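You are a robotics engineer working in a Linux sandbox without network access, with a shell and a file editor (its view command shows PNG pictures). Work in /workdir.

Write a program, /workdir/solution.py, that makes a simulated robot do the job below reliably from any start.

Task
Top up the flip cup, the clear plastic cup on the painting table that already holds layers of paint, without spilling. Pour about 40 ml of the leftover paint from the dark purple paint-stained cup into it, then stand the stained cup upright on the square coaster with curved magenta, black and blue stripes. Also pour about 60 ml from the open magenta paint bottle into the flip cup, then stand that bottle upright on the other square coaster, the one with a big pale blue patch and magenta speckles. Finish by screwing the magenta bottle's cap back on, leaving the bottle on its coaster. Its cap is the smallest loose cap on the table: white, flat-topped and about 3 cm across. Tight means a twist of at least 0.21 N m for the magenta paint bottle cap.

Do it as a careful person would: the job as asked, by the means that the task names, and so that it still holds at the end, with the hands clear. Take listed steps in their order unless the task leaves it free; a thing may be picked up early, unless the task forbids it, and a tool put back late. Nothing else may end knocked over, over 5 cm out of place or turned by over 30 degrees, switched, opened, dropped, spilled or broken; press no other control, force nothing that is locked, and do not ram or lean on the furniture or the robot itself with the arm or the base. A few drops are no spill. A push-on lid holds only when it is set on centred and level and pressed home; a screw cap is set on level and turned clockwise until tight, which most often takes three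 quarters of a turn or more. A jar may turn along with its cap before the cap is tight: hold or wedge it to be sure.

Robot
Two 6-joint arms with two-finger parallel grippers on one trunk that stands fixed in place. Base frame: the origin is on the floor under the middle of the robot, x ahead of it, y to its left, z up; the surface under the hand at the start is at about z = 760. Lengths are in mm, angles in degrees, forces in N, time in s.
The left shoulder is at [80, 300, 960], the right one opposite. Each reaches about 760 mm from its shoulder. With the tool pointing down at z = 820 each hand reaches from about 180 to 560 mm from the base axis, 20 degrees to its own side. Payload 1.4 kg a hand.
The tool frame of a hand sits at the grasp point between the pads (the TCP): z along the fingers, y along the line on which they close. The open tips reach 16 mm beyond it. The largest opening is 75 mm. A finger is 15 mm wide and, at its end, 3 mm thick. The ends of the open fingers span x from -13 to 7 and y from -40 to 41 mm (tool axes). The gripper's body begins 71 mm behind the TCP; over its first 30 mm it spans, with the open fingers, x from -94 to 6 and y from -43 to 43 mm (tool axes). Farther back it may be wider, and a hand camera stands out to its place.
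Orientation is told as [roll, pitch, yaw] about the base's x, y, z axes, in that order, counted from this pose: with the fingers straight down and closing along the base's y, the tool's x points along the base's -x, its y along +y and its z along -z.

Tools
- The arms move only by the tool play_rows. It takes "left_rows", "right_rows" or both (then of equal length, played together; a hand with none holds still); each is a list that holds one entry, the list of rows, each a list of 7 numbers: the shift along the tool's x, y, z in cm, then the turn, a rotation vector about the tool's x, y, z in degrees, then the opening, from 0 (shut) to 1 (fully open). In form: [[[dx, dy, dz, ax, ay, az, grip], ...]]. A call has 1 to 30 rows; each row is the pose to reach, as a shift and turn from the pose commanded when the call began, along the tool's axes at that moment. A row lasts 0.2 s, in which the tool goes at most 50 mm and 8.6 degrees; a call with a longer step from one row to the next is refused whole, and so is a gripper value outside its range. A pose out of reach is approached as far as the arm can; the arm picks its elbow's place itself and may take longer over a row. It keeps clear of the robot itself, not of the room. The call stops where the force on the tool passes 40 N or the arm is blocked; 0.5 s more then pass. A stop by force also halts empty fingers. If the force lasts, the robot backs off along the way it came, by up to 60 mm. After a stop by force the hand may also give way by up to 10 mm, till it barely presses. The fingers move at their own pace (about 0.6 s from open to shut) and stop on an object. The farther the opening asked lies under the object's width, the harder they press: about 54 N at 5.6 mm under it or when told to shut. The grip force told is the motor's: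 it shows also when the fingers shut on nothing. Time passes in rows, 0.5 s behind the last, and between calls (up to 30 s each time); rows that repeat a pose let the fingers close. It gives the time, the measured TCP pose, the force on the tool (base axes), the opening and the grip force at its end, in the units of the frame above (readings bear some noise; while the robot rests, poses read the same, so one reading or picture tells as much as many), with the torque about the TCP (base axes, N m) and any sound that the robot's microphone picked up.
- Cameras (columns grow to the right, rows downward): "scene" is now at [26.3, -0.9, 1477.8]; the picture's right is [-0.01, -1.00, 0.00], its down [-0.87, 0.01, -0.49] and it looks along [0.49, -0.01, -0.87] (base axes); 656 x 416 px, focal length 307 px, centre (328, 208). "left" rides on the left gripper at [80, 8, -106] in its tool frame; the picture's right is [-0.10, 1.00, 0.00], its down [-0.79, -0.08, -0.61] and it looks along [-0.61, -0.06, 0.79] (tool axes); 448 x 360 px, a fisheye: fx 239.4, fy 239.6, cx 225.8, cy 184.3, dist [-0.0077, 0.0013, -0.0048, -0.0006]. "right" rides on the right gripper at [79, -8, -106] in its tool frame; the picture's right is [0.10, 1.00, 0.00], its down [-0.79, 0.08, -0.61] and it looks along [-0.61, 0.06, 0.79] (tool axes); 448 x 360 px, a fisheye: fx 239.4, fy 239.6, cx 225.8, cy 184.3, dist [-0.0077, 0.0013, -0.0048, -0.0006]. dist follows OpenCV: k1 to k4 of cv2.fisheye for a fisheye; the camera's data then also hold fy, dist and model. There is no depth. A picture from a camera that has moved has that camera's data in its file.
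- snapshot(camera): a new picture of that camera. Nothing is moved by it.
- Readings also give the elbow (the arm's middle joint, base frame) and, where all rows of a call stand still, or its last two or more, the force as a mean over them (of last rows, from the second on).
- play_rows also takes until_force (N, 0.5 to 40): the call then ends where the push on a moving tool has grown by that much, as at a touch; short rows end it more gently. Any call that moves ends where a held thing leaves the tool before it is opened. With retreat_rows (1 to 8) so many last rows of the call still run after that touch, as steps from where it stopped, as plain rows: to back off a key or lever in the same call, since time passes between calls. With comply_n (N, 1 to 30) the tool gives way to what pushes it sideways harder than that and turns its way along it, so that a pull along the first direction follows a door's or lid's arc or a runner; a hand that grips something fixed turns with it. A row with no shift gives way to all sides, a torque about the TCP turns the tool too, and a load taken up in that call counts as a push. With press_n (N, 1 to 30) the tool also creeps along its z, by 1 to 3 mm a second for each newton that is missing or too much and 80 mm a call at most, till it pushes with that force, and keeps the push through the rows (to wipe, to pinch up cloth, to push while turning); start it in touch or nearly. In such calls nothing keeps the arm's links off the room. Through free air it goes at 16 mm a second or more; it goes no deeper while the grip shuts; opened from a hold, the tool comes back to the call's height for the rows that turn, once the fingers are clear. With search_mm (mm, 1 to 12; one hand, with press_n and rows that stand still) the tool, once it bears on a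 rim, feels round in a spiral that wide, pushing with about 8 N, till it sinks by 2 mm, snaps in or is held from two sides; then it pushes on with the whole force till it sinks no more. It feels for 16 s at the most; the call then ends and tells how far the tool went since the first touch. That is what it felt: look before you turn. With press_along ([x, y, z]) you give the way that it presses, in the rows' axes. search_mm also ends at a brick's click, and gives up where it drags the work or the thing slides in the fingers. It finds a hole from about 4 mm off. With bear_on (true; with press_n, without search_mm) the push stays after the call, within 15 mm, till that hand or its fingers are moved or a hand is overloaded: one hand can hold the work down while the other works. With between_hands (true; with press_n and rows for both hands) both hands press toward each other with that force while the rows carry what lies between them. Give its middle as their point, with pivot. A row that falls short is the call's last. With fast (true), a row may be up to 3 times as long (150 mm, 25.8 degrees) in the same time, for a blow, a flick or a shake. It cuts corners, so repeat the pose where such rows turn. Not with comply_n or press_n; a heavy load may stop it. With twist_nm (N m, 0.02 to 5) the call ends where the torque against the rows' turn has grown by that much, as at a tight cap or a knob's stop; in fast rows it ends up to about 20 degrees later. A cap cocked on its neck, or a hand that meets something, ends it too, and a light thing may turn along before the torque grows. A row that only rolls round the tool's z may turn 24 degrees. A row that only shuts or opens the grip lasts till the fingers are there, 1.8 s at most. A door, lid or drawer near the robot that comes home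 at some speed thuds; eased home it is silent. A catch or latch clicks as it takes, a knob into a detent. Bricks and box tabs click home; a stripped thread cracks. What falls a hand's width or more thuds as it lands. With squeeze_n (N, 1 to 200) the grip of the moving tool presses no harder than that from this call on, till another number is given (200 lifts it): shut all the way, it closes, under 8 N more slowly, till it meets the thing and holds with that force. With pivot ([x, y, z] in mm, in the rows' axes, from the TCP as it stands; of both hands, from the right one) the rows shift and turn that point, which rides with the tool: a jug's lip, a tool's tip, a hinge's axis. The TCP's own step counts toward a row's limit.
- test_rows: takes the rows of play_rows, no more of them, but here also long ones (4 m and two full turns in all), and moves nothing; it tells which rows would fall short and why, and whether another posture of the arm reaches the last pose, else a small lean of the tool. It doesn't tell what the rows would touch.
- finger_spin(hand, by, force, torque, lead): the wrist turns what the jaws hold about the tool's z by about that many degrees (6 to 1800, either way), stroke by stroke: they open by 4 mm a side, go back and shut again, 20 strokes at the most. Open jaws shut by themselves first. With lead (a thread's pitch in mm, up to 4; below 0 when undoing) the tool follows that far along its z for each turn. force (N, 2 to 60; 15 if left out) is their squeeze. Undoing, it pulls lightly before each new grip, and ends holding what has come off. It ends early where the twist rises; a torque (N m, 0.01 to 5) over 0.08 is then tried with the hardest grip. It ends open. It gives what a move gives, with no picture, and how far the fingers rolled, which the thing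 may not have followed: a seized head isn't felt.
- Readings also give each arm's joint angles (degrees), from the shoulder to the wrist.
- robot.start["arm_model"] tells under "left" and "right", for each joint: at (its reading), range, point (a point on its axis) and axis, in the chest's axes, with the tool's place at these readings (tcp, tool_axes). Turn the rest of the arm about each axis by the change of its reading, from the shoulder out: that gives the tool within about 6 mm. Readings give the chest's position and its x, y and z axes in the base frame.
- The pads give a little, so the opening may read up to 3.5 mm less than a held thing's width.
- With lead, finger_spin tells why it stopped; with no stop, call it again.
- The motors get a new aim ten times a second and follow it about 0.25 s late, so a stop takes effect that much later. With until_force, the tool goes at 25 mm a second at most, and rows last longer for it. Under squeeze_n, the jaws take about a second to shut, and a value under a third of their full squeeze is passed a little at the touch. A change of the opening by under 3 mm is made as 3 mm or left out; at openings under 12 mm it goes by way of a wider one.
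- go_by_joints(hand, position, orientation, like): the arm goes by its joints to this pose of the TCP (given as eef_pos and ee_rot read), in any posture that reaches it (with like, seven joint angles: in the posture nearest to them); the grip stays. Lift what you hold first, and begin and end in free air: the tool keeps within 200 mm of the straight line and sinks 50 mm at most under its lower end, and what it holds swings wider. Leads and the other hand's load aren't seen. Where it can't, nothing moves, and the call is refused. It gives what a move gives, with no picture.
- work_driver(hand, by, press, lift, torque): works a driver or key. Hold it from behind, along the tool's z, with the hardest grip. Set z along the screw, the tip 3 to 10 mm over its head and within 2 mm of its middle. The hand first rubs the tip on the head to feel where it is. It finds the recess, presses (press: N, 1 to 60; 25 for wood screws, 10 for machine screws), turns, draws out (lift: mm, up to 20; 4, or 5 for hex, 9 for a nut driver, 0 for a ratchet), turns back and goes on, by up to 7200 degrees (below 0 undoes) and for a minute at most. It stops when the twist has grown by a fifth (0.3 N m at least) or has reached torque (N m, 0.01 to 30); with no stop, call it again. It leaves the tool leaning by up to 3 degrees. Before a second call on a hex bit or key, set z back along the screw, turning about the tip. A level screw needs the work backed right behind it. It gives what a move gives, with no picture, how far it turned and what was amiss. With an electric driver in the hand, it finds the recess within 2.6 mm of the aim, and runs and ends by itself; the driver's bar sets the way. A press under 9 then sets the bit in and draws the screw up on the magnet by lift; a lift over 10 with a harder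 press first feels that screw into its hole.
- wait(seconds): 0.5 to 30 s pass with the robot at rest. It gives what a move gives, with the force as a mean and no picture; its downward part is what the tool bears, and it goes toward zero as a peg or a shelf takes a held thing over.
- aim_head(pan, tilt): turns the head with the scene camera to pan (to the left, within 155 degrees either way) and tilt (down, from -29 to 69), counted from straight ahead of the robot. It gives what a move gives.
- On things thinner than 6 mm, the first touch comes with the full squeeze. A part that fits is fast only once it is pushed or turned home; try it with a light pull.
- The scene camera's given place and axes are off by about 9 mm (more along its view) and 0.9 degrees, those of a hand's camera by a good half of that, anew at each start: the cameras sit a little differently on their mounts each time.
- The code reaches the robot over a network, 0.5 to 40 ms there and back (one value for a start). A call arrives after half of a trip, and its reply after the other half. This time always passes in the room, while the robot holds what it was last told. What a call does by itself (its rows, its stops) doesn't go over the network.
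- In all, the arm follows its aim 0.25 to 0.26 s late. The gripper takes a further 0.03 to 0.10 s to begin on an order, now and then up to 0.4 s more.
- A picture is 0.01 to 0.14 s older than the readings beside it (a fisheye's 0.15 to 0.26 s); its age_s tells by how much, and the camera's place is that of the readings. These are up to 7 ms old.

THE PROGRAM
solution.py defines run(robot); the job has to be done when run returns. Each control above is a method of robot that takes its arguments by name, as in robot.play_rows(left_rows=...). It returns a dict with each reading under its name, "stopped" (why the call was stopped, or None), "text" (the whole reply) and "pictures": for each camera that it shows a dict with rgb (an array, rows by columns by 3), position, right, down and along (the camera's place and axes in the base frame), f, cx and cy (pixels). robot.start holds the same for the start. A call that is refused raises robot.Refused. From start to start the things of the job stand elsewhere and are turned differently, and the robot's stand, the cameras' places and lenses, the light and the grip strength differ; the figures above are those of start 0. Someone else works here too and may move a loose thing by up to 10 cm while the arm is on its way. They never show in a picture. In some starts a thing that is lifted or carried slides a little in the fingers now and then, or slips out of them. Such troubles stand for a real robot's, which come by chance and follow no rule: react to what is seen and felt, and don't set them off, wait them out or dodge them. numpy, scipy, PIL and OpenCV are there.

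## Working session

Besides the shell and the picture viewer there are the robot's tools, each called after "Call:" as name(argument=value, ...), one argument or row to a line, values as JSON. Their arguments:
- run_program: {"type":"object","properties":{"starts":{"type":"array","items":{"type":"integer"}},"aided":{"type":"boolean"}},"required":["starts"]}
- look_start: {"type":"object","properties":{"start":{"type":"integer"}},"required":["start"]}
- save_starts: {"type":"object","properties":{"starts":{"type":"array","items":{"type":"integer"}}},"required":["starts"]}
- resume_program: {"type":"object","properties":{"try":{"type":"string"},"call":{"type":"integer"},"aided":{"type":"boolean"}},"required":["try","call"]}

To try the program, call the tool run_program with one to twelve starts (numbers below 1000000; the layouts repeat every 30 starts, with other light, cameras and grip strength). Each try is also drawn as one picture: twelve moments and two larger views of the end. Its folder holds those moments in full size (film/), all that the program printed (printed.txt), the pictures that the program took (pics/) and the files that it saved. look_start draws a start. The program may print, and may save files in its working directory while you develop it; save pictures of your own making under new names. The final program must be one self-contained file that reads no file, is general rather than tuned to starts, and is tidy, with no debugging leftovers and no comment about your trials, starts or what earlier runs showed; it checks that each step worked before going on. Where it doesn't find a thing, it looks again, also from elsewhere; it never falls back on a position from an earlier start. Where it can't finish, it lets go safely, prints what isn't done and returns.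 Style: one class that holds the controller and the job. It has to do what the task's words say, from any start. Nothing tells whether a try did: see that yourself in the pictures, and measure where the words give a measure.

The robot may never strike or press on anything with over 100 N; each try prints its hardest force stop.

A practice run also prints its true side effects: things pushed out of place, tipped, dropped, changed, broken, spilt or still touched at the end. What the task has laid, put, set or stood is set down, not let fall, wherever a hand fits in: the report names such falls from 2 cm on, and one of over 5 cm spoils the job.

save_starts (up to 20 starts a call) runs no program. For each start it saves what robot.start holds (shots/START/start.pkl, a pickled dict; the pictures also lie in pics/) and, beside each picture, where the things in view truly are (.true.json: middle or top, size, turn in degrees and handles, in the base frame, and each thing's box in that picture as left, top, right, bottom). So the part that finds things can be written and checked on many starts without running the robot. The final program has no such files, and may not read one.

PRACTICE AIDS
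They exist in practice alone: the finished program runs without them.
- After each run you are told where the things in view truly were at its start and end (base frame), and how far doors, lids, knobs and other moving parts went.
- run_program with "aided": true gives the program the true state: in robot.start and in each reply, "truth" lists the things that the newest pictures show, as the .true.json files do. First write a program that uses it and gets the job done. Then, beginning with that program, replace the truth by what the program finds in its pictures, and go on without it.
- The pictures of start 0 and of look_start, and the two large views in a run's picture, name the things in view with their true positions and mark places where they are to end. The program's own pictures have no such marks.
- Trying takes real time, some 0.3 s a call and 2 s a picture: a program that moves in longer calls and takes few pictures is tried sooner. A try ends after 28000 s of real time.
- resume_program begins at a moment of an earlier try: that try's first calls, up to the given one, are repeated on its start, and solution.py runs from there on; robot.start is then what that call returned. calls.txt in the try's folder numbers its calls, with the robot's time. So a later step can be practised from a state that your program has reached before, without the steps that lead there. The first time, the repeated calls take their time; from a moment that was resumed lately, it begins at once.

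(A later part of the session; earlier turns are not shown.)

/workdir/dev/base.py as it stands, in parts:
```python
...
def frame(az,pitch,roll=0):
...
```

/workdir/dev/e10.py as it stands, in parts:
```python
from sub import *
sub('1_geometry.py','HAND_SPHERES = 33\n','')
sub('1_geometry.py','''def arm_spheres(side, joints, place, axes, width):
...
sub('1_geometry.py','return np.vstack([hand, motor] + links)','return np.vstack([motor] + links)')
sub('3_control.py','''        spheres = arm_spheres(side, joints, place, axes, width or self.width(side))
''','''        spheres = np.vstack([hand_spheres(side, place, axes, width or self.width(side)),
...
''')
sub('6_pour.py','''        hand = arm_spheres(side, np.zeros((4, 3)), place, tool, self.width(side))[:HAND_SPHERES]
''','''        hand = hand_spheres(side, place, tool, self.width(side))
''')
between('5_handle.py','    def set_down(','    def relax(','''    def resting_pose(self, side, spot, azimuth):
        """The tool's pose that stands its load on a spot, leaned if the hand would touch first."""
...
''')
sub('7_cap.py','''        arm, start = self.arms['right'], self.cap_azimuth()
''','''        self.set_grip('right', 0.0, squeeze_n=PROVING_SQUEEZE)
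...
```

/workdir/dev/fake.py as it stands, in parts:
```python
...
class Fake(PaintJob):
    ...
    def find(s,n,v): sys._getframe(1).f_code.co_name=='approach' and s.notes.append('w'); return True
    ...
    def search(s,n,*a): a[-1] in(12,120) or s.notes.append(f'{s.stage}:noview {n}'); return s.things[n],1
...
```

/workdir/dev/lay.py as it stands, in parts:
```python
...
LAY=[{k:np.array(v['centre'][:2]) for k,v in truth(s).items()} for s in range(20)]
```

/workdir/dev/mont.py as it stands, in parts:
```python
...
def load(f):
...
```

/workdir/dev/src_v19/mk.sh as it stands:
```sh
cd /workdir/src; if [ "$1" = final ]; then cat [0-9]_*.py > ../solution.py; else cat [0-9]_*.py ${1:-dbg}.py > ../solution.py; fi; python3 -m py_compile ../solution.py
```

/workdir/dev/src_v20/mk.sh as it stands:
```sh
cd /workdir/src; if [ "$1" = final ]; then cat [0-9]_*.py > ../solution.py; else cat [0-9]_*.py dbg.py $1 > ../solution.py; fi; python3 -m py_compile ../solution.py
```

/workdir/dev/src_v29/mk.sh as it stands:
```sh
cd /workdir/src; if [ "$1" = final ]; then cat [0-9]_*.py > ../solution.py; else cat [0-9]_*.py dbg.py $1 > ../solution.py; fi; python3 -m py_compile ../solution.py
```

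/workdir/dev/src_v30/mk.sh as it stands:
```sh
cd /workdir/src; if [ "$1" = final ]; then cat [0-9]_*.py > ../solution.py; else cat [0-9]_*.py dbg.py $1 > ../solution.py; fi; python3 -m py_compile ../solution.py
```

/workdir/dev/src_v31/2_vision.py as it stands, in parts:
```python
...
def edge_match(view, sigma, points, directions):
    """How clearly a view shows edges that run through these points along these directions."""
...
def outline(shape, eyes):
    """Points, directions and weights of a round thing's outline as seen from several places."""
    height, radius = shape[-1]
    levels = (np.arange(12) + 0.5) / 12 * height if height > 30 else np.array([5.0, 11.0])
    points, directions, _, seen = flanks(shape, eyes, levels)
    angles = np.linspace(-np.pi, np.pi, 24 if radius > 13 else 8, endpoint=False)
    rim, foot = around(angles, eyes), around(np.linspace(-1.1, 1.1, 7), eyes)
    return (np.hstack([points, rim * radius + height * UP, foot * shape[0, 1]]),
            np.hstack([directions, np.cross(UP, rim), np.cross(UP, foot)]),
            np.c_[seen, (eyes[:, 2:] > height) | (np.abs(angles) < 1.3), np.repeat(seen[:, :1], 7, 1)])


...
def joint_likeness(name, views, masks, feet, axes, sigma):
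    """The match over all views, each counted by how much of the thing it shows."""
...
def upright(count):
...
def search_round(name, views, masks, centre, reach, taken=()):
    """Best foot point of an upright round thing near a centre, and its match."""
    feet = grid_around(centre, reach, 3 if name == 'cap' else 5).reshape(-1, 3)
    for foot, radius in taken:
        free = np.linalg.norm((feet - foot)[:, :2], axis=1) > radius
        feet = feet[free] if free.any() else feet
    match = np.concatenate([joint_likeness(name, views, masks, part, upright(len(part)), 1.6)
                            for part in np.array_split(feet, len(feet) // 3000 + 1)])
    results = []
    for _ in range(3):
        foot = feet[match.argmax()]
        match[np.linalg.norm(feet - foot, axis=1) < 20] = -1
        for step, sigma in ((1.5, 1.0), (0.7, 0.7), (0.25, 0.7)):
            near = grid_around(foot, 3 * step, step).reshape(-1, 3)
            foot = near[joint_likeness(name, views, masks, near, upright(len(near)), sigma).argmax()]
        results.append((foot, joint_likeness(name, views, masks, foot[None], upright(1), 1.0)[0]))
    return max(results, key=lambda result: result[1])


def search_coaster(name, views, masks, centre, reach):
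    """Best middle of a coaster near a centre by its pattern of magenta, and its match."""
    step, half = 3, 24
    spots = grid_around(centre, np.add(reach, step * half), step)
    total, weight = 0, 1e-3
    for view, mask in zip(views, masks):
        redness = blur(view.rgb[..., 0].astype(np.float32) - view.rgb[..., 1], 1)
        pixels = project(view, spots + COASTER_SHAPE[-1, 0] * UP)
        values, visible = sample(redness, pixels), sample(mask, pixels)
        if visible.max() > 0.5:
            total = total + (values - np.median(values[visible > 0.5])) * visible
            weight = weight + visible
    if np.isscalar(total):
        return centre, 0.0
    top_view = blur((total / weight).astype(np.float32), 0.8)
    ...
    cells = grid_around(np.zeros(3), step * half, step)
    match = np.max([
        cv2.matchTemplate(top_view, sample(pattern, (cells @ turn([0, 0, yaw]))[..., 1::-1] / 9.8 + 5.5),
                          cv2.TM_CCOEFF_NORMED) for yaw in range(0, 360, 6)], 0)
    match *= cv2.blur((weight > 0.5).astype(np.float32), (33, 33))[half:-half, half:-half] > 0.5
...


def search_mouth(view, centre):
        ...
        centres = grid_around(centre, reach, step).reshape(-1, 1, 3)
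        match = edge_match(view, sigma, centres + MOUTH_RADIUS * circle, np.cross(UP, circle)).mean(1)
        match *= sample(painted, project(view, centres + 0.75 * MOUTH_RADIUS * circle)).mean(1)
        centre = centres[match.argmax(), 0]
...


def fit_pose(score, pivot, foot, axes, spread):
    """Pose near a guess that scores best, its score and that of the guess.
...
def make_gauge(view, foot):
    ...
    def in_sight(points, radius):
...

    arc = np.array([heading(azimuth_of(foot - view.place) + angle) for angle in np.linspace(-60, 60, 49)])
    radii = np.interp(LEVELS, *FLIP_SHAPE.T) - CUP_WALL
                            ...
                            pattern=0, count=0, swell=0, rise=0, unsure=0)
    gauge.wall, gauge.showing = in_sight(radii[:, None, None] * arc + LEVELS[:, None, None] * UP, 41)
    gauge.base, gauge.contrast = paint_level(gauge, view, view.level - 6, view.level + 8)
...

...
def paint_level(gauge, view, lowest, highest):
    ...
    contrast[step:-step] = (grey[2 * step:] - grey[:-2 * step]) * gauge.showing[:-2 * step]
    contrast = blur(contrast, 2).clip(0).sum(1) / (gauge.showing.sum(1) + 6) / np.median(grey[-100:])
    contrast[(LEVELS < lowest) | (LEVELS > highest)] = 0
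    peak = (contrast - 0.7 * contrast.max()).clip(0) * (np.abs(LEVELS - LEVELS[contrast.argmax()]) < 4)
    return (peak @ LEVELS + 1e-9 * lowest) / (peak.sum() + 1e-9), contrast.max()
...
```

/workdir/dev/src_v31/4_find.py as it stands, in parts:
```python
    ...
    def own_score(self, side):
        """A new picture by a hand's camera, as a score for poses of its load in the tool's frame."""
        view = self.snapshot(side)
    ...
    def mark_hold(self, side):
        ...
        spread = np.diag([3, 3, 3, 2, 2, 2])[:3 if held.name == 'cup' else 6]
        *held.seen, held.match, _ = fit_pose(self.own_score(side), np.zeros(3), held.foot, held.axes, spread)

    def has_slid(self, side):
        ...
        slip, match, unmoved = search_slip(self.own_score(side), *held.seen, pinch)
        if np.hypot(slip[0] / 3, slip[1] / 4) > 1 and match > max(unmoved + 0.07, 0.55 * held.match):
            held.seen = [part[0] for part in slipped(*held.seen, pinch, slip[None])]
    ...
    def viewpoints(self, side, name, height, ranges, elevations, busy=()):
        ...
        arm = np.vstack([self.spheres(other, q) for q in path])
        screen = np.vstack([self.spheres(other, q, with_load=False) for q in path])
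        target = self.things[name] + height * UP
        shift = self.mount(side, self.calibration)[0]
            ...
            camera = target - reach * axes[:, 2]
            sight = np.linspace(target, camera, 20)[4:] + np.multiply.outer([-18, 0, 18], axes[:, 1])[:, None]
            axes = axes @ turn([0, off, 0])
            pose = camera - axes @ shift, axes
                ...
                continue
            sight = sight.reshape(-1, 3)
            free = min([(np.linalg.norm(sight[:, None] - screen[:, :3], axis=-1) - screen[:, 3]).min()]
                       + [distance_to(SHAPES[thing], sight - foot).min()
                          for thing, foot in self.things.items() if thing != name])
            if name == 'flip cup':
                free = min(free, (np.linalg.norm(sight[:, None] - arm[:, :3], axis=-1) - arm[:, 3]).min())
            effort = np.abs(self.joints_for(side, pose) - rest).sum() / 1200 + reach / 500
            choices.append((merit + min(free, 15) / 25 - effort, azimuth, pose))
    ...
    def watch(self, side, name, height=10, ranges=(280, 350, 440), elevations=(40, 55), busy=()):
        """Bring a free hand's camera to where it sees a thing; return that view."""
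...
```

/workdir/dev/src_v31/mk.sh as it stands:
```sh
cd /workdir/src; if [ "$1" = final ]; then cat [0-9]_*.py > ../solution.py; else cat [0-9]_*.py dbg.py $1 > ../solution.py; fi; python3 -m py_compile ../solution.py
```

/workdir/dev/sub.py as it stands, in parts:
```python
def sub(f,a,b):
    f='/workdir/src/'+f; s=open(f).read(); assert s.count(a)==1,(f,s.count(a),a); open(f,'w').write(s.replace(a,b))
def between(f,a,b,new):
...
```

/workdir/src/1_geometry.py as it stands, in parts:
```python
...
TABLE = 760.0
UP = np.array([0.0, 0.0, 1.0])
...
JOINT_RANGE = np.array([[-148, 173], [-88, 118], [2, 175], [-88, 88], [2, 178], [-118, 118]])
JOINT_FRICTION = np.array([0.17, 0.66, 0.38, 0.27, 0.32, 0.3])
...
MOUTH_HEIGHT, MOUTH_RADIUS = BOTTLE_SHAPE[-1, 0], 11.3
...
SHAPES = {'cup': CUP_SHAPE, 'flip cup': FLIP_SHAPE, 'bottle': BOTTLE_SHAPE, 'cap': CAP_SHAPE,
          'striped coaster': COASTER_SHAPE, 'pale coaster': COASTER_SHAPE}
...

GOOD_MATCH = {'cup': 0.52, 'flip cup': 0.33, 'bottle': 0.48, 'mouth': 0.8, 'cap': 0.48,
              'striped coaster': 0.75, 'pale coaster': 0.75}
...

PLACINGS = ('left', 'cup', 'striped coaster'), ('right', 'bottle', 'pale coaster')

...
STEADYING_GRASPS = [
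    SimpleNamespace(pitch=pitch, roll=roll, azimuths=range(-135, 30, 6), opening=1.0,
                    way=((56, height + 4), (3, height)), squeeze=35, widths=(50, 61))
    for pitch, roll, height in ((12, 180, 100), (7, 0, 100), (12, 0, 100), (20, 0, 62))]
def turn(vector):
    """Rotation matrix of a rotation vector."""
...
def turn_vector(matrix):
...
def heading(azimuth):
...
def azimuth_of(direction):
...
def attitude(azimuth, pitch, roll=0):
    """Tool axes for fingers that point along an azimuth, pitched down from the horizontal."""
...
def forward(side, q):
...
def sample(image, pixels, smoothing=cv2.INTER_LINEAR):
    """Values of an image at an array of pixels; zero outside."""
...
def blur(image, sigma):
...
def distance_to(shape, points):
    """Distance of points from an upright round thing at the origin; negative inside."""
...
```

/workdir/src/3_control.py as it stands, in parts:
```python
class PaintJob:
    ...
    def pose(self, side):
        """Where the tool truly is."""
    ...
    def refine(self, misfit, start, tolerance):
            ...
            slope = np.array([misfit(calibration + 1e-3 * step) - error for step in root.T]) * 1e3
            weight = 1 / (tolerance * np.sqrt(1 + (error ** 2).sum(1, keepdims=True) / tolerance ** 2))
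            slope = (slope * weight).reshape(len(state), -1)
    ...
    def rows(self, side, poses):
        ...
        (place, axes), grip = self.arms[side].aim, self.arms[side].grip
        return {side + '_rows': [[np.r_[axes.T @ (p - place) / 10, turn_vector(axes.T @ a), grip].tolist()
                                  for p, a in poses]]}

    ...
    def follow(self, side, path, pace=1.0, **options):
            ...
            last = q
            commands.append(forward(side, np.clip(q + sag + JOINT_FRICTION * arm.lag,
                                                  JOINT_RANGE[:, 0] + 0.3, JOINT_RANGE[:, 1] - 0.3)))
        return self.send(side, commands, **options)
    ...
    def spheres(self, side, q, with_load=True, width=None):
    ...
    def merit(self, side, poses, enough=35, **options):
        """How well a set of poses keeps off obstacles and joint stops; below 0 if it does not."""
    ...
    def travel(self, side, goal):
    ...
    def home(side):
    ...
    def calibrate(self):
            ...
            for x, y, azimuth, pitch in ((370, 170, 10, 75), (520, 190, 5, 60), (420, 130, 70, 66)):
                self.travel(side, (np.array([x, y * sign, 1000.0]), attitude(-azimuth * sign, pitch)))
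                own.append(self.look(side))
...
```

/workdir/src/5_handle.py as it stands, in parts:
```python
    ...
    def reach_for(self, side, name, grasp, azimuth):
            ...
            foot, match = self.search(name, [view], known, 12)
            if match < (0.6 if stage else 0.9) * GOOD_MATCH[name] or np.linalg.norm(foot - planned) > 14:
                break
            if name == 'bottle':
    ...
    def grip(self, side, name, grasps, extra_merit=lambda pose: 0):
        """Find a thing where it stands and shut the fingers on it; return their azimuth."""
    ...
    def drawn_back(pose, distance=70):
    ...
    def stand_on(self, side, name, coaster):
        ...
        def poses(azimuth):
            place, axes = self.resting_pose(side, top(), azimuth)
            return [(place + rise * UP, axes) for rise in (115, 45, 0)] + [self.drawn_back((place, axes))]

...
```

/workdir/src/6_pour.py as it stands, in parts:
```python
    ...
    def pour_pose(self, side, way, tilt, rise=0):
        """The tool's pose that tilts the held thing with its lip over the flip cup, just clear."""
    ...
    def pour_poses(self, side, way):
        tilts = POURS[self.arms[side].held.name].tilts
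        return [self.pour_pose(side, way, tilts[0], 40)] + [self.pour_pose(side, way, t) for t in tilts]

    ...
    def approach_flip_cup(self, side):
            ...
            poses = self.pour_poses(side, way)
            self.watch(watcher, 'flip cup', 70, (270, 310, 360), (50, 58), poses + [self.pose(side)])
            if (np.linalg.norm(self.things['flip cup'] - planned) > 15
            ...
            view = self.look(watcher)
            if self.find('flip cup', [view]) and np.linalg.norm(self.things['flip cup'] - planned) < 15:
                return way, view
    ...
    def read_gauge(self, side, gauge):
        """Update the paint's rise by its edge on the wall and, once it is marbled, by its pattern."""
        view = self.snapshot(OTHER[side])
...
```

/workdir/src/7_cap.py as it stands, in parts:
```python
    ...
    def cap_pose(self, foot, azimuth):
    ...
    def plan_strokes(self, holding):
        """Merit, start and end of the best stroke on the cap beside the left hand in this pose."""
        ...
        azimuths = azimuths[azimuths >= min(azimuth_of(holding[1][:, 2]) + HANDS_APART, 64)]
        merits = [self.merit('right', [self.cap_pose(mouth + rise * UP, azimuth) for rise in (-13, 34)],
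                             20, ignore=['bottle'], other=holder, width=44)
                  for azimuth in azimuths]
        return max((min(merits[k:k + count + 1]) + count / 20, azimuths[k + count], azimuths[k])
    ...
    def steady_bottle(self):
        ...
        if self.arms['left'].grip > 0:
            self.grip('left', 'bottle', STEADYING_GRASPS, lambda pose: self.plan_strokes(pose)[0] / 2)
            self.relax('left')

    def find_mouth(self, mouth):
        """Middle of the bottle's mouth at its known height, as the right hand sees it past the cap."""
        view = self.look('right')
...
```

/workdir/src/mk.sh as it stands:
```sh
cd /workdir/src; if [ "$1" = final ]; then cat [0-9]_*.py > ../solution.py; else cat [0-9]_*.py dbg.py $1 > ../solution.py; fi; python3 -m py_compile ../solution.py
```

```bash
cd /workdir/dev; cat > e11.py <<'E'
from sub import *
V='2_vision.py'
sub(V,"""            np.c_[seen, (eyes[:, 2:] > height) | (np.abs(angles) < 1.3), np.repeat(seen[:, :1], 7, 1)])""",
"""            np.c_[seen, (eyes[:, 2:] > height) | (np.abs(angles) < 1.3),
                  np.repeat(seen[:, :1], 7, 1)])""")
sub(V,"""            foot = near[joint_likeness(name, views, masks, near, upright(len(near)), sigma).argmax()]""",
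"""            closer = joint_likeness(name, views, masks, near, upright(len(near)), sigma)
            foot = near[closer.argmax()]""")
sub(V,"""    match = np.max([
        cv2.matchTemplate(top_view, sample(pattern, (cells @ turn([0, 0, yaw]))[..., 1::-1] / 9.8 + 5.5),
                          cv2.TM_CCOEFF_NORMED) for yaw in range(0, 360, 6)], 0)""",
"""    faces = [sample(pattern, (cells @ turn([0, 0, yaw]))[..., 1::-1] / 9.8 + 5.5)
             for yaw in range(0, 360, 6)]
    match = np.max([cv2.matchTemplate(top_view, face, cv2.TM_CCOEFF_NORMED) for face in faces], 0)""")
sub(V,"""        match = edge_match(view, sigma, centres + MOUTH_RADIUS * circle, np.cross(UP, circle)).mean(1)""",
"""        rims = centres + MOUTH_RADIUS * circle
        match = edge_match(view, sigma, rims, np.cross(UP, circle)).mean(1)""")
sub(V,"""    arc = np.array([heading(azimuth_of(foot - view.place) + angle) for angle in np.linspace(-60, 60, 49)])""",
"""    away = azimuth_of(foot - view.place)
    arc = np.array([heading(away + angle) for angle in np.linspace(-60, 60, 49)])""")
sub(V,"""    gauge.wall, gauge.showing = in_sight(radii[:, None, None] * arc + LEVELS[:, None, None] * UP, 41)""",
"""    wall = radii[:, None, None] * arc + LEVELS[:, None, None] * UP
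    gauge.wall, gauge.showing = in_sight(wall, 41)""")
sub(V,"""    contrast = blur(contrast, 2).clip(0).sum(1) / (gauge.showing.sum(1) + 6) / np.median(grey[-100:])""",
"""    contrast = blur(contrast, 2).clip(0).sum(1) / (gauge.showing.sum(1) + 6)
    contrast /= np.median(grey[-100:])""")
sub(V,"""    peak = (contrast - 0.7 * contrast.max()).clip(0) * (np.abs(LEVELS - LEVELS[contrast.argmax()]) < 4)""",
"""    near = np.abs(LEVELS - LEVELS[contrast.argmax()]) < 4
    peak = (contrast - 0.7 * contrast.max()).clip(0) * near""")
s=open('/workdir/src/'+V).read(); open('/workdir/src/'+V,'w').write(s.replace('trials','draws'))
C='3_control.py'
sub(C,"""            weight = 1 / (tolerance * np.sqrt(1 + (error ** 2).sum(1, keepdims=True) / tolerance ** 2))""",
"""            weight = 1 / np.sqrt(tolerance ** 2 + (error ** 2).sum(1, keepdims=True))""")
sub(C,"""        return {side + '_rows': [[np.r_[axes.T @ (p - place) / 10, turn_vector(axes.T @ a), grip].tolist()
                                  for p, a in poses]]}""",
"""        rows = [np.r_[axes.T @ (p - place) / 10, turn_vector(axes.T @ a), grip] for p, a in poses]
        return {side + '_rows': [[row.tolist() for row in rows]]}""")
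sub(C,"""            commands.append(forward(side, np.clip(q + sag + JOINT_FRICTION * arm.lag,
                                                  JOINT_RANGE[:, 0] + 0.3, JOINT_RANGE[:, 1] - 0.3)))""",
"""            command = np.clip(q + sag + JOINT_FRICTION * arm.lag, *(JOINT_RANGE + [0.3, -0.3]).T)
            commands.append(forward(side, command))""")
sub(C,"""                self.travel(side, (np.array([x, y * sign, 1000.0]), attitude(-azimuth * sign, pitch)))""",
"""                place = np.array([x, y * sign, 1000.0])
                self.travel(side, (place, attitude(-azimuth * sign, pitch)))""")
F='4_find.py'
sub(F,"A new picture by a hand's camera, as a score for poses of its load in the tool's frame.","A new picture by a hand's camera, as a score for poses of its load in the tool.")
sub(F,"""        *held.seen, held.match, _ = fit_pose(self.own_score(side), np.zeros(3), held.foot, held.axes, spread)""",
"""        score = self.own_score(side)
        *held.seen, held.match, _ = fit_pose(score, np.zeros(3), held.foot, held.axes, spread)""")
sub(F,"""        if np.hypot(slip[0] / 3, slip[1] / 4) > 1 and match > max(unmoved + 0.07, 0.55 * held.match):""",
"""        clear = match > max(unmoved + 0.07, 0.55 * held.match)
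        if clear and np.hypot(slip[0] / 3, slip[1] / 4) > 1:""")
sub(F,"""            sight = np.linspace(target, camera, 20)[4:] + np.multiply.outer([-18, 0, 18], axes[:, 1])[:, None]
""","""            sight = np.vstack([np.linspace(target, camera, 20)[4:] + aside * axes[:, 1]
                               for aside in (-18, 0, 18)])
""")
sub(F,"""            sight = sight.reshape(-1, 3)
            free = min([(np.linalg.norm(sight[:, None] - screen[:, :3], axis=-1) - screen[:, 3]).min()]
                       + [distance_to(SHAPES[thing], sight - foot).min()
                          for thing, foot in self.things.items() if thing != name])
            if name == 'flip cup':
                free = min(free, (np.linalg.norm(sight[:, None] - arm[:, :3], axis=-1) - arm[:, 3]).min())
""","""            gaps = np.linalg.norm(sight[:, None] - screen[:, :3], axis=-1) - screen[:, 3]
            free = min([gaps.min()] + [distance_to(SHAPES[thing], sight - foot).min()
                                       for thing, foot in self.things.items() if thing != name])
""")
sub(F,"""        screen = np.vstack([self.spheres(other, q, with_load=False) for q in path])
""","""        screen = np.vstack([self.spheres(other, q, with_load=name == 'flip cup') for q in path])
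""")
H='5_handle.py'
sub(H,"""            if match < (0.6 if stage else 0.9) * GOOD_MATCH[name] or np.linalg.norm(foot - planned) > 14:
""","""            moved = np.linalg.norm(foot - planned) > 14
            if moved or match < (0.6 if stage else 0.9) * GOOD_MATCH[name]:
""")
sub(H,"""            return [(place + rise * UP, axes) for rise in (115, 45, 0)] + [self.drawn_back((place, axes))]""",
"""            descent = [(place + rise * UP, axes) for rise in (115, 45, 0)]
            return descent + [self.drawn_back((place, axes))]""")
P='6_pour.py'
sub(P,"""        return [self.pour_pose(side, way, tilts[0], 40)] + [self.pour_pose(side, way, t) for t in tilts]""",
"""        over = self.pour_pose(side, way, tilts[0], 40)
        return [over] + [self.pour_pose(side, way, tilt) for tilt in tilts]""")
sub(P,"""            self.watch(watcher, 'flip cup', 70, (270, 310, 360), (50, 58), poses + [self.pose(side)])""",
"""            busy = poses + [self.pose(side)]
            self.watch(watcher, 'flip cup', 70, (270, 310, 360), (50, 58), busy)""")
sub(P,"""            if self.find('flip cup', [view]) and np.linalg.norm(self.things['flip cup'] - planned) < 15:""",
"""            seen = self.find('flip cup', [view])
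            if seen and np.linalg.norm(self.things['flip cup'] - planned) < 15:""")
sub(P,"Update the paint's rise by its edge on the wall and, once it is marbled, by its pattern.","Update the paint's rise by its edge on the wall and, once marbled, by its pattern.")
K='7_cap.py'
sub(K,"""        merits = [self.merit('right', [self.cap_pose(mouth + rise * UP, azimuth) for rise in (-13, 34)],
                             20, ignore=['bottle'], other=holder, width=44)
                  for azimuth in azimuths]""",
"""        feet = mouth - 13 * UP, mouth + 34 * UP
        merits = [self.merit('right', [self.cap_pose(foot, azimuth) for foot in feet],
                             20, ignore=['bottle'], other=holder, width=44)
                  for azimuth in azimuths]""")
sub(K,"""            self.grip('left', 'bottle', STEADYING_GRASPS, lambda pose: self.plan_strokes(pose)[0] / 2)""",
"""            self.grip('left', 'bottle', STEADYING_GRASPS,
                      lambda pose: self.plan_strokes(pose)[0] / 2)""")
sub(K,"Middle of the bottle's mouth at its known height, as the right hand sees it past the cap.","Middle of the bottle's mouth at its known height, as seen past the held cap.")
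between('1_geometry.py',"GOOD_MATCH = ","PLACINGS = ",'''# The match from which a thing counts as seen, and the middle and reach of the first search.
GOOD_MATCH = {'cup': 0.52, 'flip cup': 0.33, 'bottle': 0.48, 'mouth': 0.8, 'cap': 0.48,
              'striped coaster': 0.75, 'pale coaster': 0.75}
WORKSPACE = np.array([500.0, 20.0, TABLE]), (290, 420)

# Moving: how far someone may shift a thing, the rises that a route may take, the least angle
# between both hands at the bottle, and the force (N) that tells of a touch from below.
MOVED_BY = 100
RISES = 0, 50, 110, 180
HANDS_APART = 32
BEARING = 15

# Pouring: the gap over the flip cup's rim, its wall, the levels and rises to look for, the
# level to expect, the rise that the first paint does not show, the least rise that counts,
# the volume of a millimetre's rise, and the share of a pour that is enough.
POUR_GAP, CUP_WALL = 20, 0.7
LEVELS, SWELLS = np.arange(40, 115, 0.2), np.arange(-3, 30, 0.2)
USUAL_LEVEL, SKIN_HEIGHT, FIRST_RISE, ML_PER_MM, ENOUGH = 58.0, 1.2, 0.9, 3.9, 0.8

# Capping: the twists (N m) that end a stroke, that a tight cap must bear and that the joints
# take up; the squeeze (N) for that test, and the turn before which the cap cannot be home.
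STOPPING_TWIST, PROVING_TWIST, JOINT_DRAG = 0.3, 0.45, 0.13
PROVING_SQUEEZE, LEAST_TURN = 42, 120

''')
E
OMP_NUM_THREADS=1 python3 fake.py '[(i,3) for i in (1,7,12,19)]' | sed 's/ [0-9]*s$//' > /tmp/f0.txt; OMP_NUM_THREADS=1 python3 t68.py > /tmp/g0.txt 2>&1; python3 e11.py; cd ..; sh src/mk.sh final; grep -c '.\{101,\}' solution.py; cd dev; OMP_NUM_THREADS=1 python3 fake.py '[(i,3) for i in (1,7,12,19)]' | sed 's/ [0-9]*s$//' > /tmp/f1.txt; OMP_NUM_THREADS=1 python3 t68.py > /tmp/g1.txt 2>&1; diff /tmp/f0.txt /tmp/f1.txt; diff /tmp/g0.txt /tmp/g1.txt; wc /tmp/[fg][01].txt; tail -3 /tmp/g1.txt | cut -c1-300; cat replay.py | head -40
```

```text
0
   4  180  876 /tmp/f0.txt
   4  180  876 /tmp/f1.txt
  32  538 2510 /tmp/g0.txt
  32  538 2510 /tmp/g1.txt
  72 1436 6772 total
031_start8 1 67.5 0.30 0.1 0.8 1.4 4.4 6.4 8.8 10.2 11.4 11.4 12.6 11.0 16.8 17.3
031_start14 0 58.6 0.55 0.4 2.0 4.3 5.3 5.8 6.8 6.9 7.1 7.9 8.2 9.2
031_start14 1 67.8 0.36 0.2 0.1
import pickle, time, numpy as np
from scipy.spatial.transform import Rotation
RUN,FIRST,LAST,SIDE,SHIFT=__ARGS__
def run(robot):
    R=[]; f=open(f'/workdir/runs/{RUN}/record.pkl','rb')
    try:
        while 1: R.append(pickle.load(f))
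    except EOFError: pass
    A=Rotation.from_euler('xyz',robot.start[SIDE+'_ee_rot'],degrees=True).as_matrix()@np.diag([-1.,1,-1])
    d=A.T@np.array(SHIFT)/10
    r=robot.play_rows(**{SIDE+'_rows':[[[*(d*k/8),0,0,0,0] for k in range(1,9)]]})
    t0=r['time_s']-R[FIRST-2][3]['time_s']
    for n,tool,a,rep in R[FIRST:LAST]:
        if tool=='snapshot': continue
        r=getattr(robot,tool)(**a)
        lag=rep['time_s']+t0-r['time_s']
        if lag>0: time.sleep(lag)
        e=Rotation.from_euler('xyz',r[SIDE+'_ee_rot'],degrees=True)*Rotation.from_euler('xyz',rep[SIDE+'_ee_rot'],degrees=True).inv()
        h=np.array(SHIFT[:2])/np.hypot(*SHIFT[:2])
        print(n,round(lag,2),round(float(e.as_rotvec(degrees=True)@[h[1],-h[0],0]),2),end=' | ')
```

```bash
cd /workdir; ls runs/036_start49/pics | head -8; ls runs/036_start49/pics | wc -l; cat runs/036_start49/pics/$(ls runs/036_start49/pics | grep json | head -1); echo; grep -c "would meet" runs/036_start49/log.txt; ls runs/036_start49 | grep -v '^v[0-9]' | head -30; head -12 runs/036_start49/calls.txt
```

```text
000_left.json
000_left.png
000_right.json
000_right.png
000_scene.json
000_scene.png
010_scene.json
010_scene.png
336
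{"position": [227.3, 307.9, 990.8], "right": [0.1072, 0.9942, 0.0081], "down": [0.7834, -0.0895, 0.615], "along": [0.6122, -0.0596, -0.7884], "f": 239.4, "cx": 225.8, "cy": 184.3, "fy": 239.6, "dist": [-0.0077, 0.0013, -0.0048, -0.0006], "model": "fisheye", "age_s": 0.179}
0
calls.txt
film
film.png
log.txt
pics
printed.txt
record.pkl
solution.py
state041_pour.pkl
state154_stand_on.pkl
state186_pour.pkl
state316_stand_on.pkl
state350_close_bottle.pkl
state375_steady_bottle.pkl
state401_seat_cap.pkl
state451_screw.pkl
1 1.8 s play_rows
2 1.8 s test_rows
3 3.5 s play_rows
4 5.2 s play_rows
5 5.2 s test_rows
6 7.0 s play_rows
7 8.1 s aim_head
8 9.2 s wait
9 9.2 s snapshot
10 10.2 s wait
11 10.2 s snapshot
12 10.9 s test_rows
```

Call:
save_starts(
  starts=[49],
)

```text
shots/49: start.pkl, pics/000_scene.true.json, pics/000_right.true.json, pics/000_left.true.json
```

```bash
cd /workdir/dev; ls ../runs/036_start49/pics | sed -n '7,16p'; cat > rp.py <<'E'
import sys,pickle,json,glob,numpy as np,cv2,importlib.util
run=sys.argv[1]; st=int(run.split('start')[1])
sp=importlib.util.spec_from_file_location('sol','/workdir/solution.py'); sol=importlib.util.module_from_spec(sp); sp.loader.exec_module(sol)
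exec(sys.argv[2] if len(sys.argv)>2 else '')
R=[]; f=open(f'/workdir/runs/{run}/record.pkl','rb')
try:
    while 1: R.append(pickle.load(f))
except EOFError: pass
PICS=sorted(glob.glob(f'/workdir/runs/{run}/pics/*.png'),key=lambda p:int(p.split('/')[-1].split('_')[0]))
class Stop(BaseException): pass
class Robot:
    Refused=ValueError
    def __init__(s): s.start=pickle.load(open(f'/workdir/shots/{st}/start.pkl','rb')); s.i=0; s.k=3; s.worst=0
    def __getattr__(s,tool):
        def f(**a):
            if a.get('squeeze_n')==sol.PROVING_SQUEEZE and R[s.i][2].get('squeeze_n') is None: return dict(R[s.i-1][3],text='')
            n,t,b,r=R[s.i]; s.i+=1; r=dict(r,text='')
            if t!=tool: print('diverged',n,t,tool); raise Stop
            for k in a:
                if k.endswith('_rows'):
                    x,y=np.array(a[k])[0],np.array(b[k])[0]; d=np.abs(x[-1]-y[-1]).max()
                    if d>0.3 or len(x)!=len(y): print(n,tool,len(x),len(y),round(d,2))
                    s.worst=max(s.worst,d)
            if tool=='snapshot':
                p=PICS[s.k]; s.k+=1; assert a['camera'] in p,(p,a,n); d=json.load(open(p[:-3]+'json')); d['rgb']=cv2.imread(p)[:,:,::-1]; r['pictures']={a['camera']:d}
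            return r
        return f
r=Robot()
try: sol.run(r)
except Stop: pass
print('calls',r.i,len(R),'worst',r.worst)
E
time OMP_NUM_THREADS=1 python3 rp.py 036_start49 "sol.POURS['cup'].tail=2.7" 2>&1 | tail -40
```

```text
010_scene.json
010_scene.png
012_left.json
012_left.png
016_left.json
016_left.png
021_left.json
021_left.png
026_left.json
026_left.png
Poured about 41 ml from the cup.
Poured about 57 ml from the bottle.
385 test_rows 26 15 0.0
386 test_rows 26 15 0.0
387 play_rows 17 13 0.0
The cap is tight after 264 degrees, at about 0.32 N m.
The job is done.
calls 493 493 worst 0.029718400778835807
real	1m16.456s
user	1m15.752s
sys	0m1.472s
```

```bash
cd /workdir; sh src/mk.sh final; md5sum solution.py; cp solution.py dev/final_v1.py; rm -rf dev/src_v32; cp -r src dev/src_v32; tail -4 solution.py
```

```text
d8ac231b26d0848900f8c0223a56a65f  solution.py


def run(robot):
    PaintJob(robot).run()
```

Call:
run_program(
  starts=[20,21,22,23],
)

```text
start 20: the program ran to its end; ended at 525 s after 479 calls; force stops 0; side effects: none; picture: runs/039_start20/film.png
truly, at the start (base frame, mm): paint stained cup middle [511.0, 71.0, 822.0], turned -176.0 degrees; flip cup middle [584.0, -179.0, 822.0], turned -69.0 degrees; magenta and black coaster middle [377.0, 47.0, 763.0], turned 95.0 degrees; magenta paint bottle middle [634.0, -307.0, 845.0], turned -65.0 degrees; pale blue and magenta coaster middle [451.0, -78.0, 763.0], turned 1.0 degrees; magenta paint bottle cap middle [420.0, -210.0, 768.0], turned -90.0 degrees; plastic riser middle [718.0, 376.0, 791.0], turned -90.0 degrees; purple coated stir stick middle [700.0, -450.0, 761.0], turned -4.0 degrees; clean stir stick middle [696.0, -480.0, 761.0], turned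 -1.0 degrees; clean stir stick middle [692.0, -510.0, 761.0], turned 2.0 degrees; orange stained stir stick middle [668.0, -44.0, 761.0], turned -85.0 degrees; plastic riser middle [739.0, -56.0, 791.0], turned -90.0 degrees
truly, at the end (base frame, mm): paint stained cup middle [377.0, 45.0, 829.0], turned 167.0 degrees; flip cup middle [584.0, -179.0, 822.0], turned -69.0 degrees; magenta and black coaster middle [377.0, 47.0, 763.0], turned 95.0 degrees; magenta paint bottle middle [457.0, -78.0, 852.0], turned -72.0 degrees; pale blue and magenta coaster middle [451.0, -78.0, 763.0], turned 1.0 degrees; magenta paint bottle cap middle [457.0, -78.0, 932.0], turned 67.0 degrees; plastic riser middle [718.0, 376.0, 791.0], turned -90.0 degrees
truly, parts that move: kitchen scale tare button slides from 0 (shut) to 2 (open) mm: -0 at the start, -0 to -0 on the way, -0 at the end
Poured about 40 ml from the cup.
Poured about 57 ml from the bottle.
The cap is tight after 255 degrees, at about 0.35 N m.
The job is done.

start 21: the program ran to its end; ended at 508 s after 464 calls; force stops 0; side effects: none; picture: runs/039_start21/film.png
truly, at the start (base frame, mm): paint stained cup middle [495.0, 188.0, 822.0], turned -74.0 degrees; flip cup middle [569.0, -38.0, 822.0], turned -75.0 degrees; magenta and black coaster middle [326.0, 193.0, 763.0], turned -72.0 degrees; magenta paint bottle middle [514.0, -191.0, 845.0], turned -60.0 degrees; pale blue and magenta coaster middle [405.0, 34.0, 763.0], turned -70.0 degrees; magenta paint bottle cap middle [420.0, -110.0, 768.0], turned -90.0 degrees; purple coated stir stick middle [700.0, -350.0, 761.0], turned -4.0 degrees; clean stir stick middle [696.0, -380.0, 761.0], turned -1.0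 degrees; clean stir stick middle [692.0, -410.0, 761.0], turned 2.0 degrees; plastic riser middle [718.0, 476.0, 791.0], turned -90.0 degrees; orange stained stir stick middle [668.0, 56.0, 761.0], turned -85.0 degrees; plastic riser middle [739.0, 44.0, 791.0], turned -90.0 degrees
truly, at the end (base frame, mm): paint stained cup middle [331.0, 193.0, 829.0], turned -78.0 degrees; flip cup middle [569.0, -38.0, 822.0], turned -75.0 degrees; magenta and black coaster middle [326.0, 193.0, 763.0], turned -72.0 degrees; magenta paint bottle middle [408.0, 32.0, 852.0], turned -58.0 degrees; pale blue and magenta coaster middle [405.0, 34.0, 763.0], turned -71.0 degrees; magenta paint bottle cap middle [408.0, 32.0, 932.0], turned 64.0 degrees; clean stir stick middle [696.0, -380.0, 761.0], turned -1.0 degrees; clean stir stick middle [692.0, -410.0, 761.0], turned 2.0 degrees; purple coated stir stick middle [700.0, -350.0, 761.0], turned -4.0 degrees
Poured about 39 ml from the cup.
Poured about 57 ml from the bottle.
The cap is tight after 269 degrees, at about 0.35 N m.
The job is done.

start 22: the program ran to its end; ended at 536 s after 482 calls; force stops 0; side effects: none; picture: runs/039_start22/film.png
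truly, at the start (base frame, mm): paint stained cup middle [494.0, 300.0, 822.0], turned -66.0 degrees; flip cup middle [585.0, 44.0, 822.0], turned 109.0 degrees; magenta and black coaster middle [321.0, 193.0, 763.0], turned -178.0 degrees; magenta paint bottle middle [573.0, -141.0, 845.0], turned -82.0 degrees; pale blue and magenta coaster middle [457.0, 38.0, 763.0], turned 23.0 degrees; magenta paint bottle cap middle [420.0, -110.0, 768.0], turned -90.0 degrees; purple coated stir stick middle [700.0, -350.0, 761.0], turned -4.0 degrees; clean stir stick middle [696.0, -380.0, 761.0], turned -1.0 degrees; clean stir stick middle [692.0, -410.0, 761.0], turned 2.0 degrees; plastic riser middle [718.0, 476.0, 791.0], turned -90.0 degrees
truly, at the end (base frame, mm): paint stained cup middle [321.0, 192.0, 829.0], turned -78.0 degrees; flip cup middle [585.0, 44.0, 822.0], turned 109.0 degrees; magenta and black coaster middle [321.0, 193.0, 763.0], turned -178.0 degrees; magenta paint bottle middle [458.0, 42.0, 852.0], turned -82.0 degrees; pale blue and magenta coaster middle [457.0, 38.0, 763.0], turned 23.0 degrees; magenta paint bottle cap middle [422.0, -110.0, 768.0], turned -90.0 degrees; toothpick middle [677.0, 255.0, 761.0], turned -66.0 degrees; clean stir stick middle [696.0, -380.0, 761.0], turned -1.0 degrees; clean stir stick middle [692.0, -410.0, 761.0], turned 2.0 degrees; purple coated stir stick middle [700.0, -350.0, 761.0], turned -4.0 degrees
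Poured about 39 ml from the cup.
Poured about 57 ml from the bottle.
Trouble in screwing the cap on: the right hand has no clear way
Trouble in screwing the cap on: the right hand has no clear way
Trouble in screwing the cap on: the right hand has no clear way
Trouble in screwing the cap on: the right hand has no clear way
Not done: screwing the cap on; the final check

start 23: the program ran to its end; ended at 484 s after 473 calls; force stops 0; side effects: none; picture: runs/039_start23/film.png
truly, at the start (base frame, mm): paint stained cup middle [474.0, 142.0, 822.0], turned 104.0 degrees; flip cup middle [529.0, -77.0, 822.0], turned -112.0 degrees; magenta and black coaster middle [345.0, 108.0, 763.0], turned -16.0 degrees; magenta paint bottle middle [447.0, -216.0, 845.0], turned -97.0 degrees; pale blue and magenta coaster middle [400.0, -44.0, 763.0], turned -115.0 degrees; magenta paint bottle cap middle [370.0, -160.0, 768.0], turned -90.0 degrees; toothpick middle [627.0, 205.0, 761.0], turned -66.0 degrees; purple coated stir stick middle [650.0, -400.0, 761.0], turned -4.0 degrees; clean stir stick middle [646.0, -430.0, 761.0], turned -1.0 degrees; plastic riser middle [668.0, 426.0, 791.0], turned -90.0 degrees; clean stir stick middle [642.0, -460.0, 761.0], turned 2.0 degrees; orange stained stir stick middle [618.0, 6.0, 761.0], turned -85.0 degrees; plastic riser middle [689.0, -6.0, 791.0], turned -90.0 degrees
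truly, at the end (base frame, mm): paint stained cup middle [346.0, 110.0, 829.0], turned 89.0 degrees; flip cup middle [529.0, -77.0, 822.0], turned -112.0 degrees; magenta and black coaster middle [345.0, 108.0, 763.0], turned -16.0 degrees; magenta paint bottle middle [406.0, -40.0, 852.0], turned -135.0 degrees; pale blue and magenta coaster middle [400.0, -44.0, 763.0], turned -115.0 degrees; magenta paint bottle cap middle [406.0, -40.0, 932.0], turned 72.0 degrees; plastic riser middle [668.0, 426.0, 791.0], turned -90.0 degrees; toothpick middle [627.0, 205.0, 761.0], turned -66.0 degrees; purple coated stir stick middle [650.0, -400.0, 761.0], turned -4.0 degrees; clean stir stick middle [646.0, -430.0, 761.0], turned -1.0 degrees; clean stir stick middle [642.0, -460.0, 761.0], turned 2.0 degrees
Poured about 40 ml from the cup.
Poured about 56 ml from the bottle.
The cap is tight after 267 degrees, at about 0.33 N m.
The job is done.
```

View /workdir/runs/039_start22/film.png

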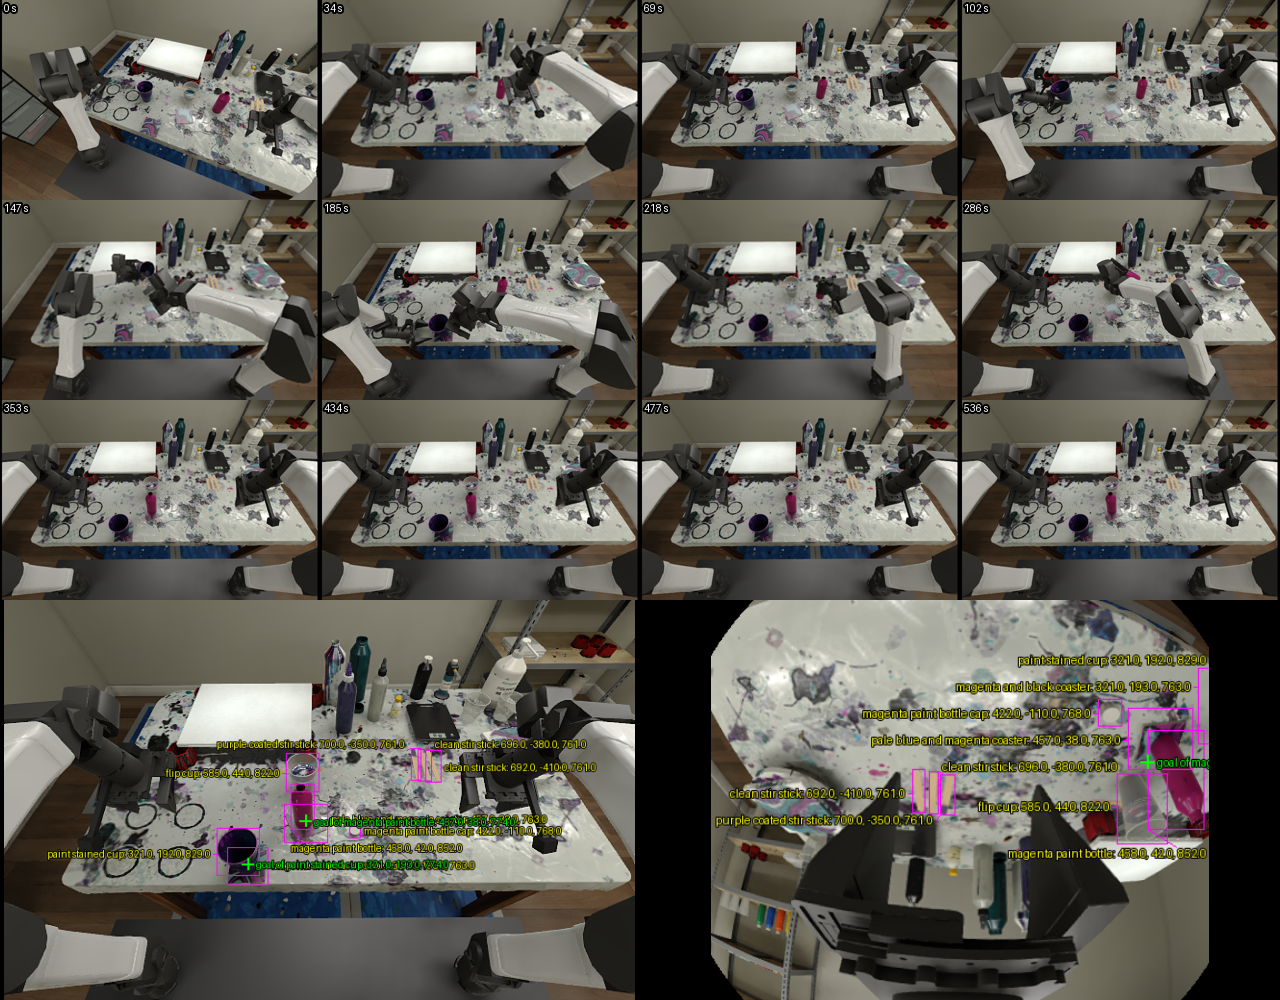

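```bash
cd /workdir; sed -n '330,482p' runs/039_start22/calls.txt | awk '{printf "%s:%s:%s ", $1,$2,substr($4,1,4)}'; echo; ls runs/039_start22/pics | grep png | tail -30 | tr '\n' ' '; cat dev/lay.py | head -8
```

```text
330:314.1:wait 331:314.1:snap 332:314.8:test 333:319.4:play 334:319.4:test 335:322.7:play 336:323.7:wait 337:323.7:snap 338:325.2:test 339:327.7:play 340:328.7:wait 341:328.8:snap 342:329.8:test 343:329.9:test 344:331.6:play 345:332.3:play 346:333.1:play 347:333.8:play 348:334.5:play 349:335.5:wait 350:335.5:snap 351:338.6:play 352:339.3:play 353:340.3:wait 354:340.3:snap 355:342.6:play 356:345.3:play 357:347.4:play 358:347.5:test 359:351.8:play 360:352.8:wait 361:352.8:snap 362:354.2:test 363:356.3:play 364:357.3:wait 365:357.3:snap 366:360.0:play 367:361.0:wait 368:361.0:snap 369:364.2:test 370:367.2:test 371:372.2:play 372:372.9:play 373:373.9:wait 374:373.9:snap 375:376.4:play 376:377.1:play 377:379.6:play 378:380.6:play 379:381.6:play 380:382.9:play 381:384.8:play 382:385.9:test 383:390.8:play 384:390.9:test 385:391.6:play 386:392.6:wait 387:392.6:snap 388:393.8:test 389:397.2:play 390:398.2:wait 391:398.2:snap 392:400.9:play 393:401.9:wait 394:401.9:snap 395:405.4:test 396:407.4:test 397:413.3:play 398:414.0:play 399:414.8:play 400:415.8:wait 401:415.8:snap 402:418.3:play 403:419.0:play 404:421.5:play 405:422.4:play 406:423.5:play 407:424.8:play 408:426.7:play 409:427.8:test 410:431.9:play 411:432.0:test 412:432.7:play 413:433.7:wait 414:433.7:snap 415:434.9:test 416:437.0:play 417:438.0:wait 418:438.0:snap 419:440.9:play 420:441.9:wait 421:441.9:snap 422:446.4:test 423:449.2:test 424:453.7:play 425:454.4:play 426:455.3:play 427:456.0:play 428:457.0:wait 429:457.0:snap 430:459.4:play 431:460.1:play 432:460.8:play 433:463.2:play 434:464.1:play 435:465.1:play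 436:466.4:play 437:468.3:play 438:469.9:test 439:474.9:play 440:474.9:test 441:475.6:play 442:476.6:wait 443:476.6:snap 444:477.7:test 445:482.3:play 446:483.3:wait 447:483.3:snap 448:485.9:play 449:486.9:wait 450:486.9:snap 451:489.9:test 452:491.1:test 453:497.7:play 454:498.4:play 455:499.1:play 456:499.9:play 457:500.6:play 458:501.4:play 459:502.2:play 460:503.2:wait 461:503.2:snap 462:505.8:play 463:506.6:play 464:508.9:play 465:509.8:play 466:509.9:test 467:514.5:play 468:515.8:play 469:516.7:play 470:517.6:play 471:518.5:play 472:519.5:play 473:520.4:play 474:521.7:play 475:523.6:play 476:524.6:play 477:525.9:play 478:527.8:play 479:528.8:test 480:533.1:play 481:533.1:test 482:536.3:play 
329_left.png 335_scene.png 336_right.png 340_left.png 343_right.png 345_left.png 348_scene.png 350_right.png 359_left.png 361_scene.png 367_scene.png 371_right.png 380_right.png 384_right.png 392_scene.png 396_left.png 399_left.png 406_left.png 420_scene.png 424_left.png 427_left.png 435_left.png 448_scene.png 452_left.png 455_left.png 464_left.png 478_scene.png 482_left.png 485_left.png 497_left.png import json,os,numpy as np
names={'paint stained cup':'cup','flip cup':'flip','magenta and black coaster':'c1','magenta paint bottle':'bot','pale blue and magenta coaster':'c2','magenta paint bottle cap':'cap'}
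def truth(s):
    T={}
    for c in ['scene','left','right']:
        for t in json.load(open(f'/workdir/shots/{s}/pics/000_{c}.true.json'))['things']:
            T.setdefault(names.get(t['name'],t['name']),t)
    return T
```

```bash
cd /workdir/dev; tail -n +9 lay.py; cat >> lay.py <<'E'
def _add(i,*p): LAY[i]={k:np.array(v,float) for k,v in zip(('cup','flip','c1','bot','c2','cap'),zip(p[::2],p[1::2]))}
_add(20,511,71,584,-179,377,47,634,-307,451,-78,420,-210)
_add(21,495,188,569,-38,326,193,514,-191,405,34,420,-110)
_add(22,494,300,585,44,321,193,573,-141,457,38,420,-110)
_add(23,474,142,529,-77,345,108,447,-216,400,-44,370,-160)
E
export OMP_NUM_THREADS=1; python3 fake.py '[(22,s) for s in range(10)]' | cut -c1-400; python3 t75.py '(22,)'
```

```text
LAY=[{k:np.array(v['centre'][:2]) for k,v in truth(s).items()} for s in range(20)]Traceback (most recent call last):
  File "/workdir/dev/fake.py", line 2, in <module>
    from lay import LAY
  File "/workdir/dev/lay.py", line 11, in <module>
    _add(20,511,71,584,-179,377,47,634,-307,451,-78,420,-210)
    ~~~~^^^^^^^^^^^^^^^^^^^^^^^^^^^^^^^^^^^^^^^^^^^^^^^^^^^^^
  File "/workdir/dev/lay.py", line 10, in _add
    def _add(i,*p): LAY[i]={k:np.array(v,float) for k,v in zip(('cup','flip','c1','bot','c2','cap'),zip(p[::2],p[1::2]))}
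                    ~~~^^^
IndexError: list assignment index out of range
Traceback (most recent call last):
  File "/workdir/dev/t75.py", line 1, in <module>
    from fake import *
  File "/workdir/dev/fake.py", line 2, in <module>
    from lay import LAY
  File "/workdir/dev/lay.py", line 11, in <module>
    _add(20,511,71,584,-179,377,47,634,-307,451,-78,420,-210)
    ~~~~^^^^^^^^^^^^^^^^^^^^^^^^^^^^^^^^^^^^^^^^^^^^^^^^^^^^^
  File "/workdir/dev/lay.py", line 10, in _add
    def _add(i,*p): LAY[i]={k:np.array(v,float) for k,v in zip(('cup','flip','c1','bot','c2','cap'),zip(p[::2],p[1::2]))}
                    ~~~^^^
IndexError: list assignment index out of range
```

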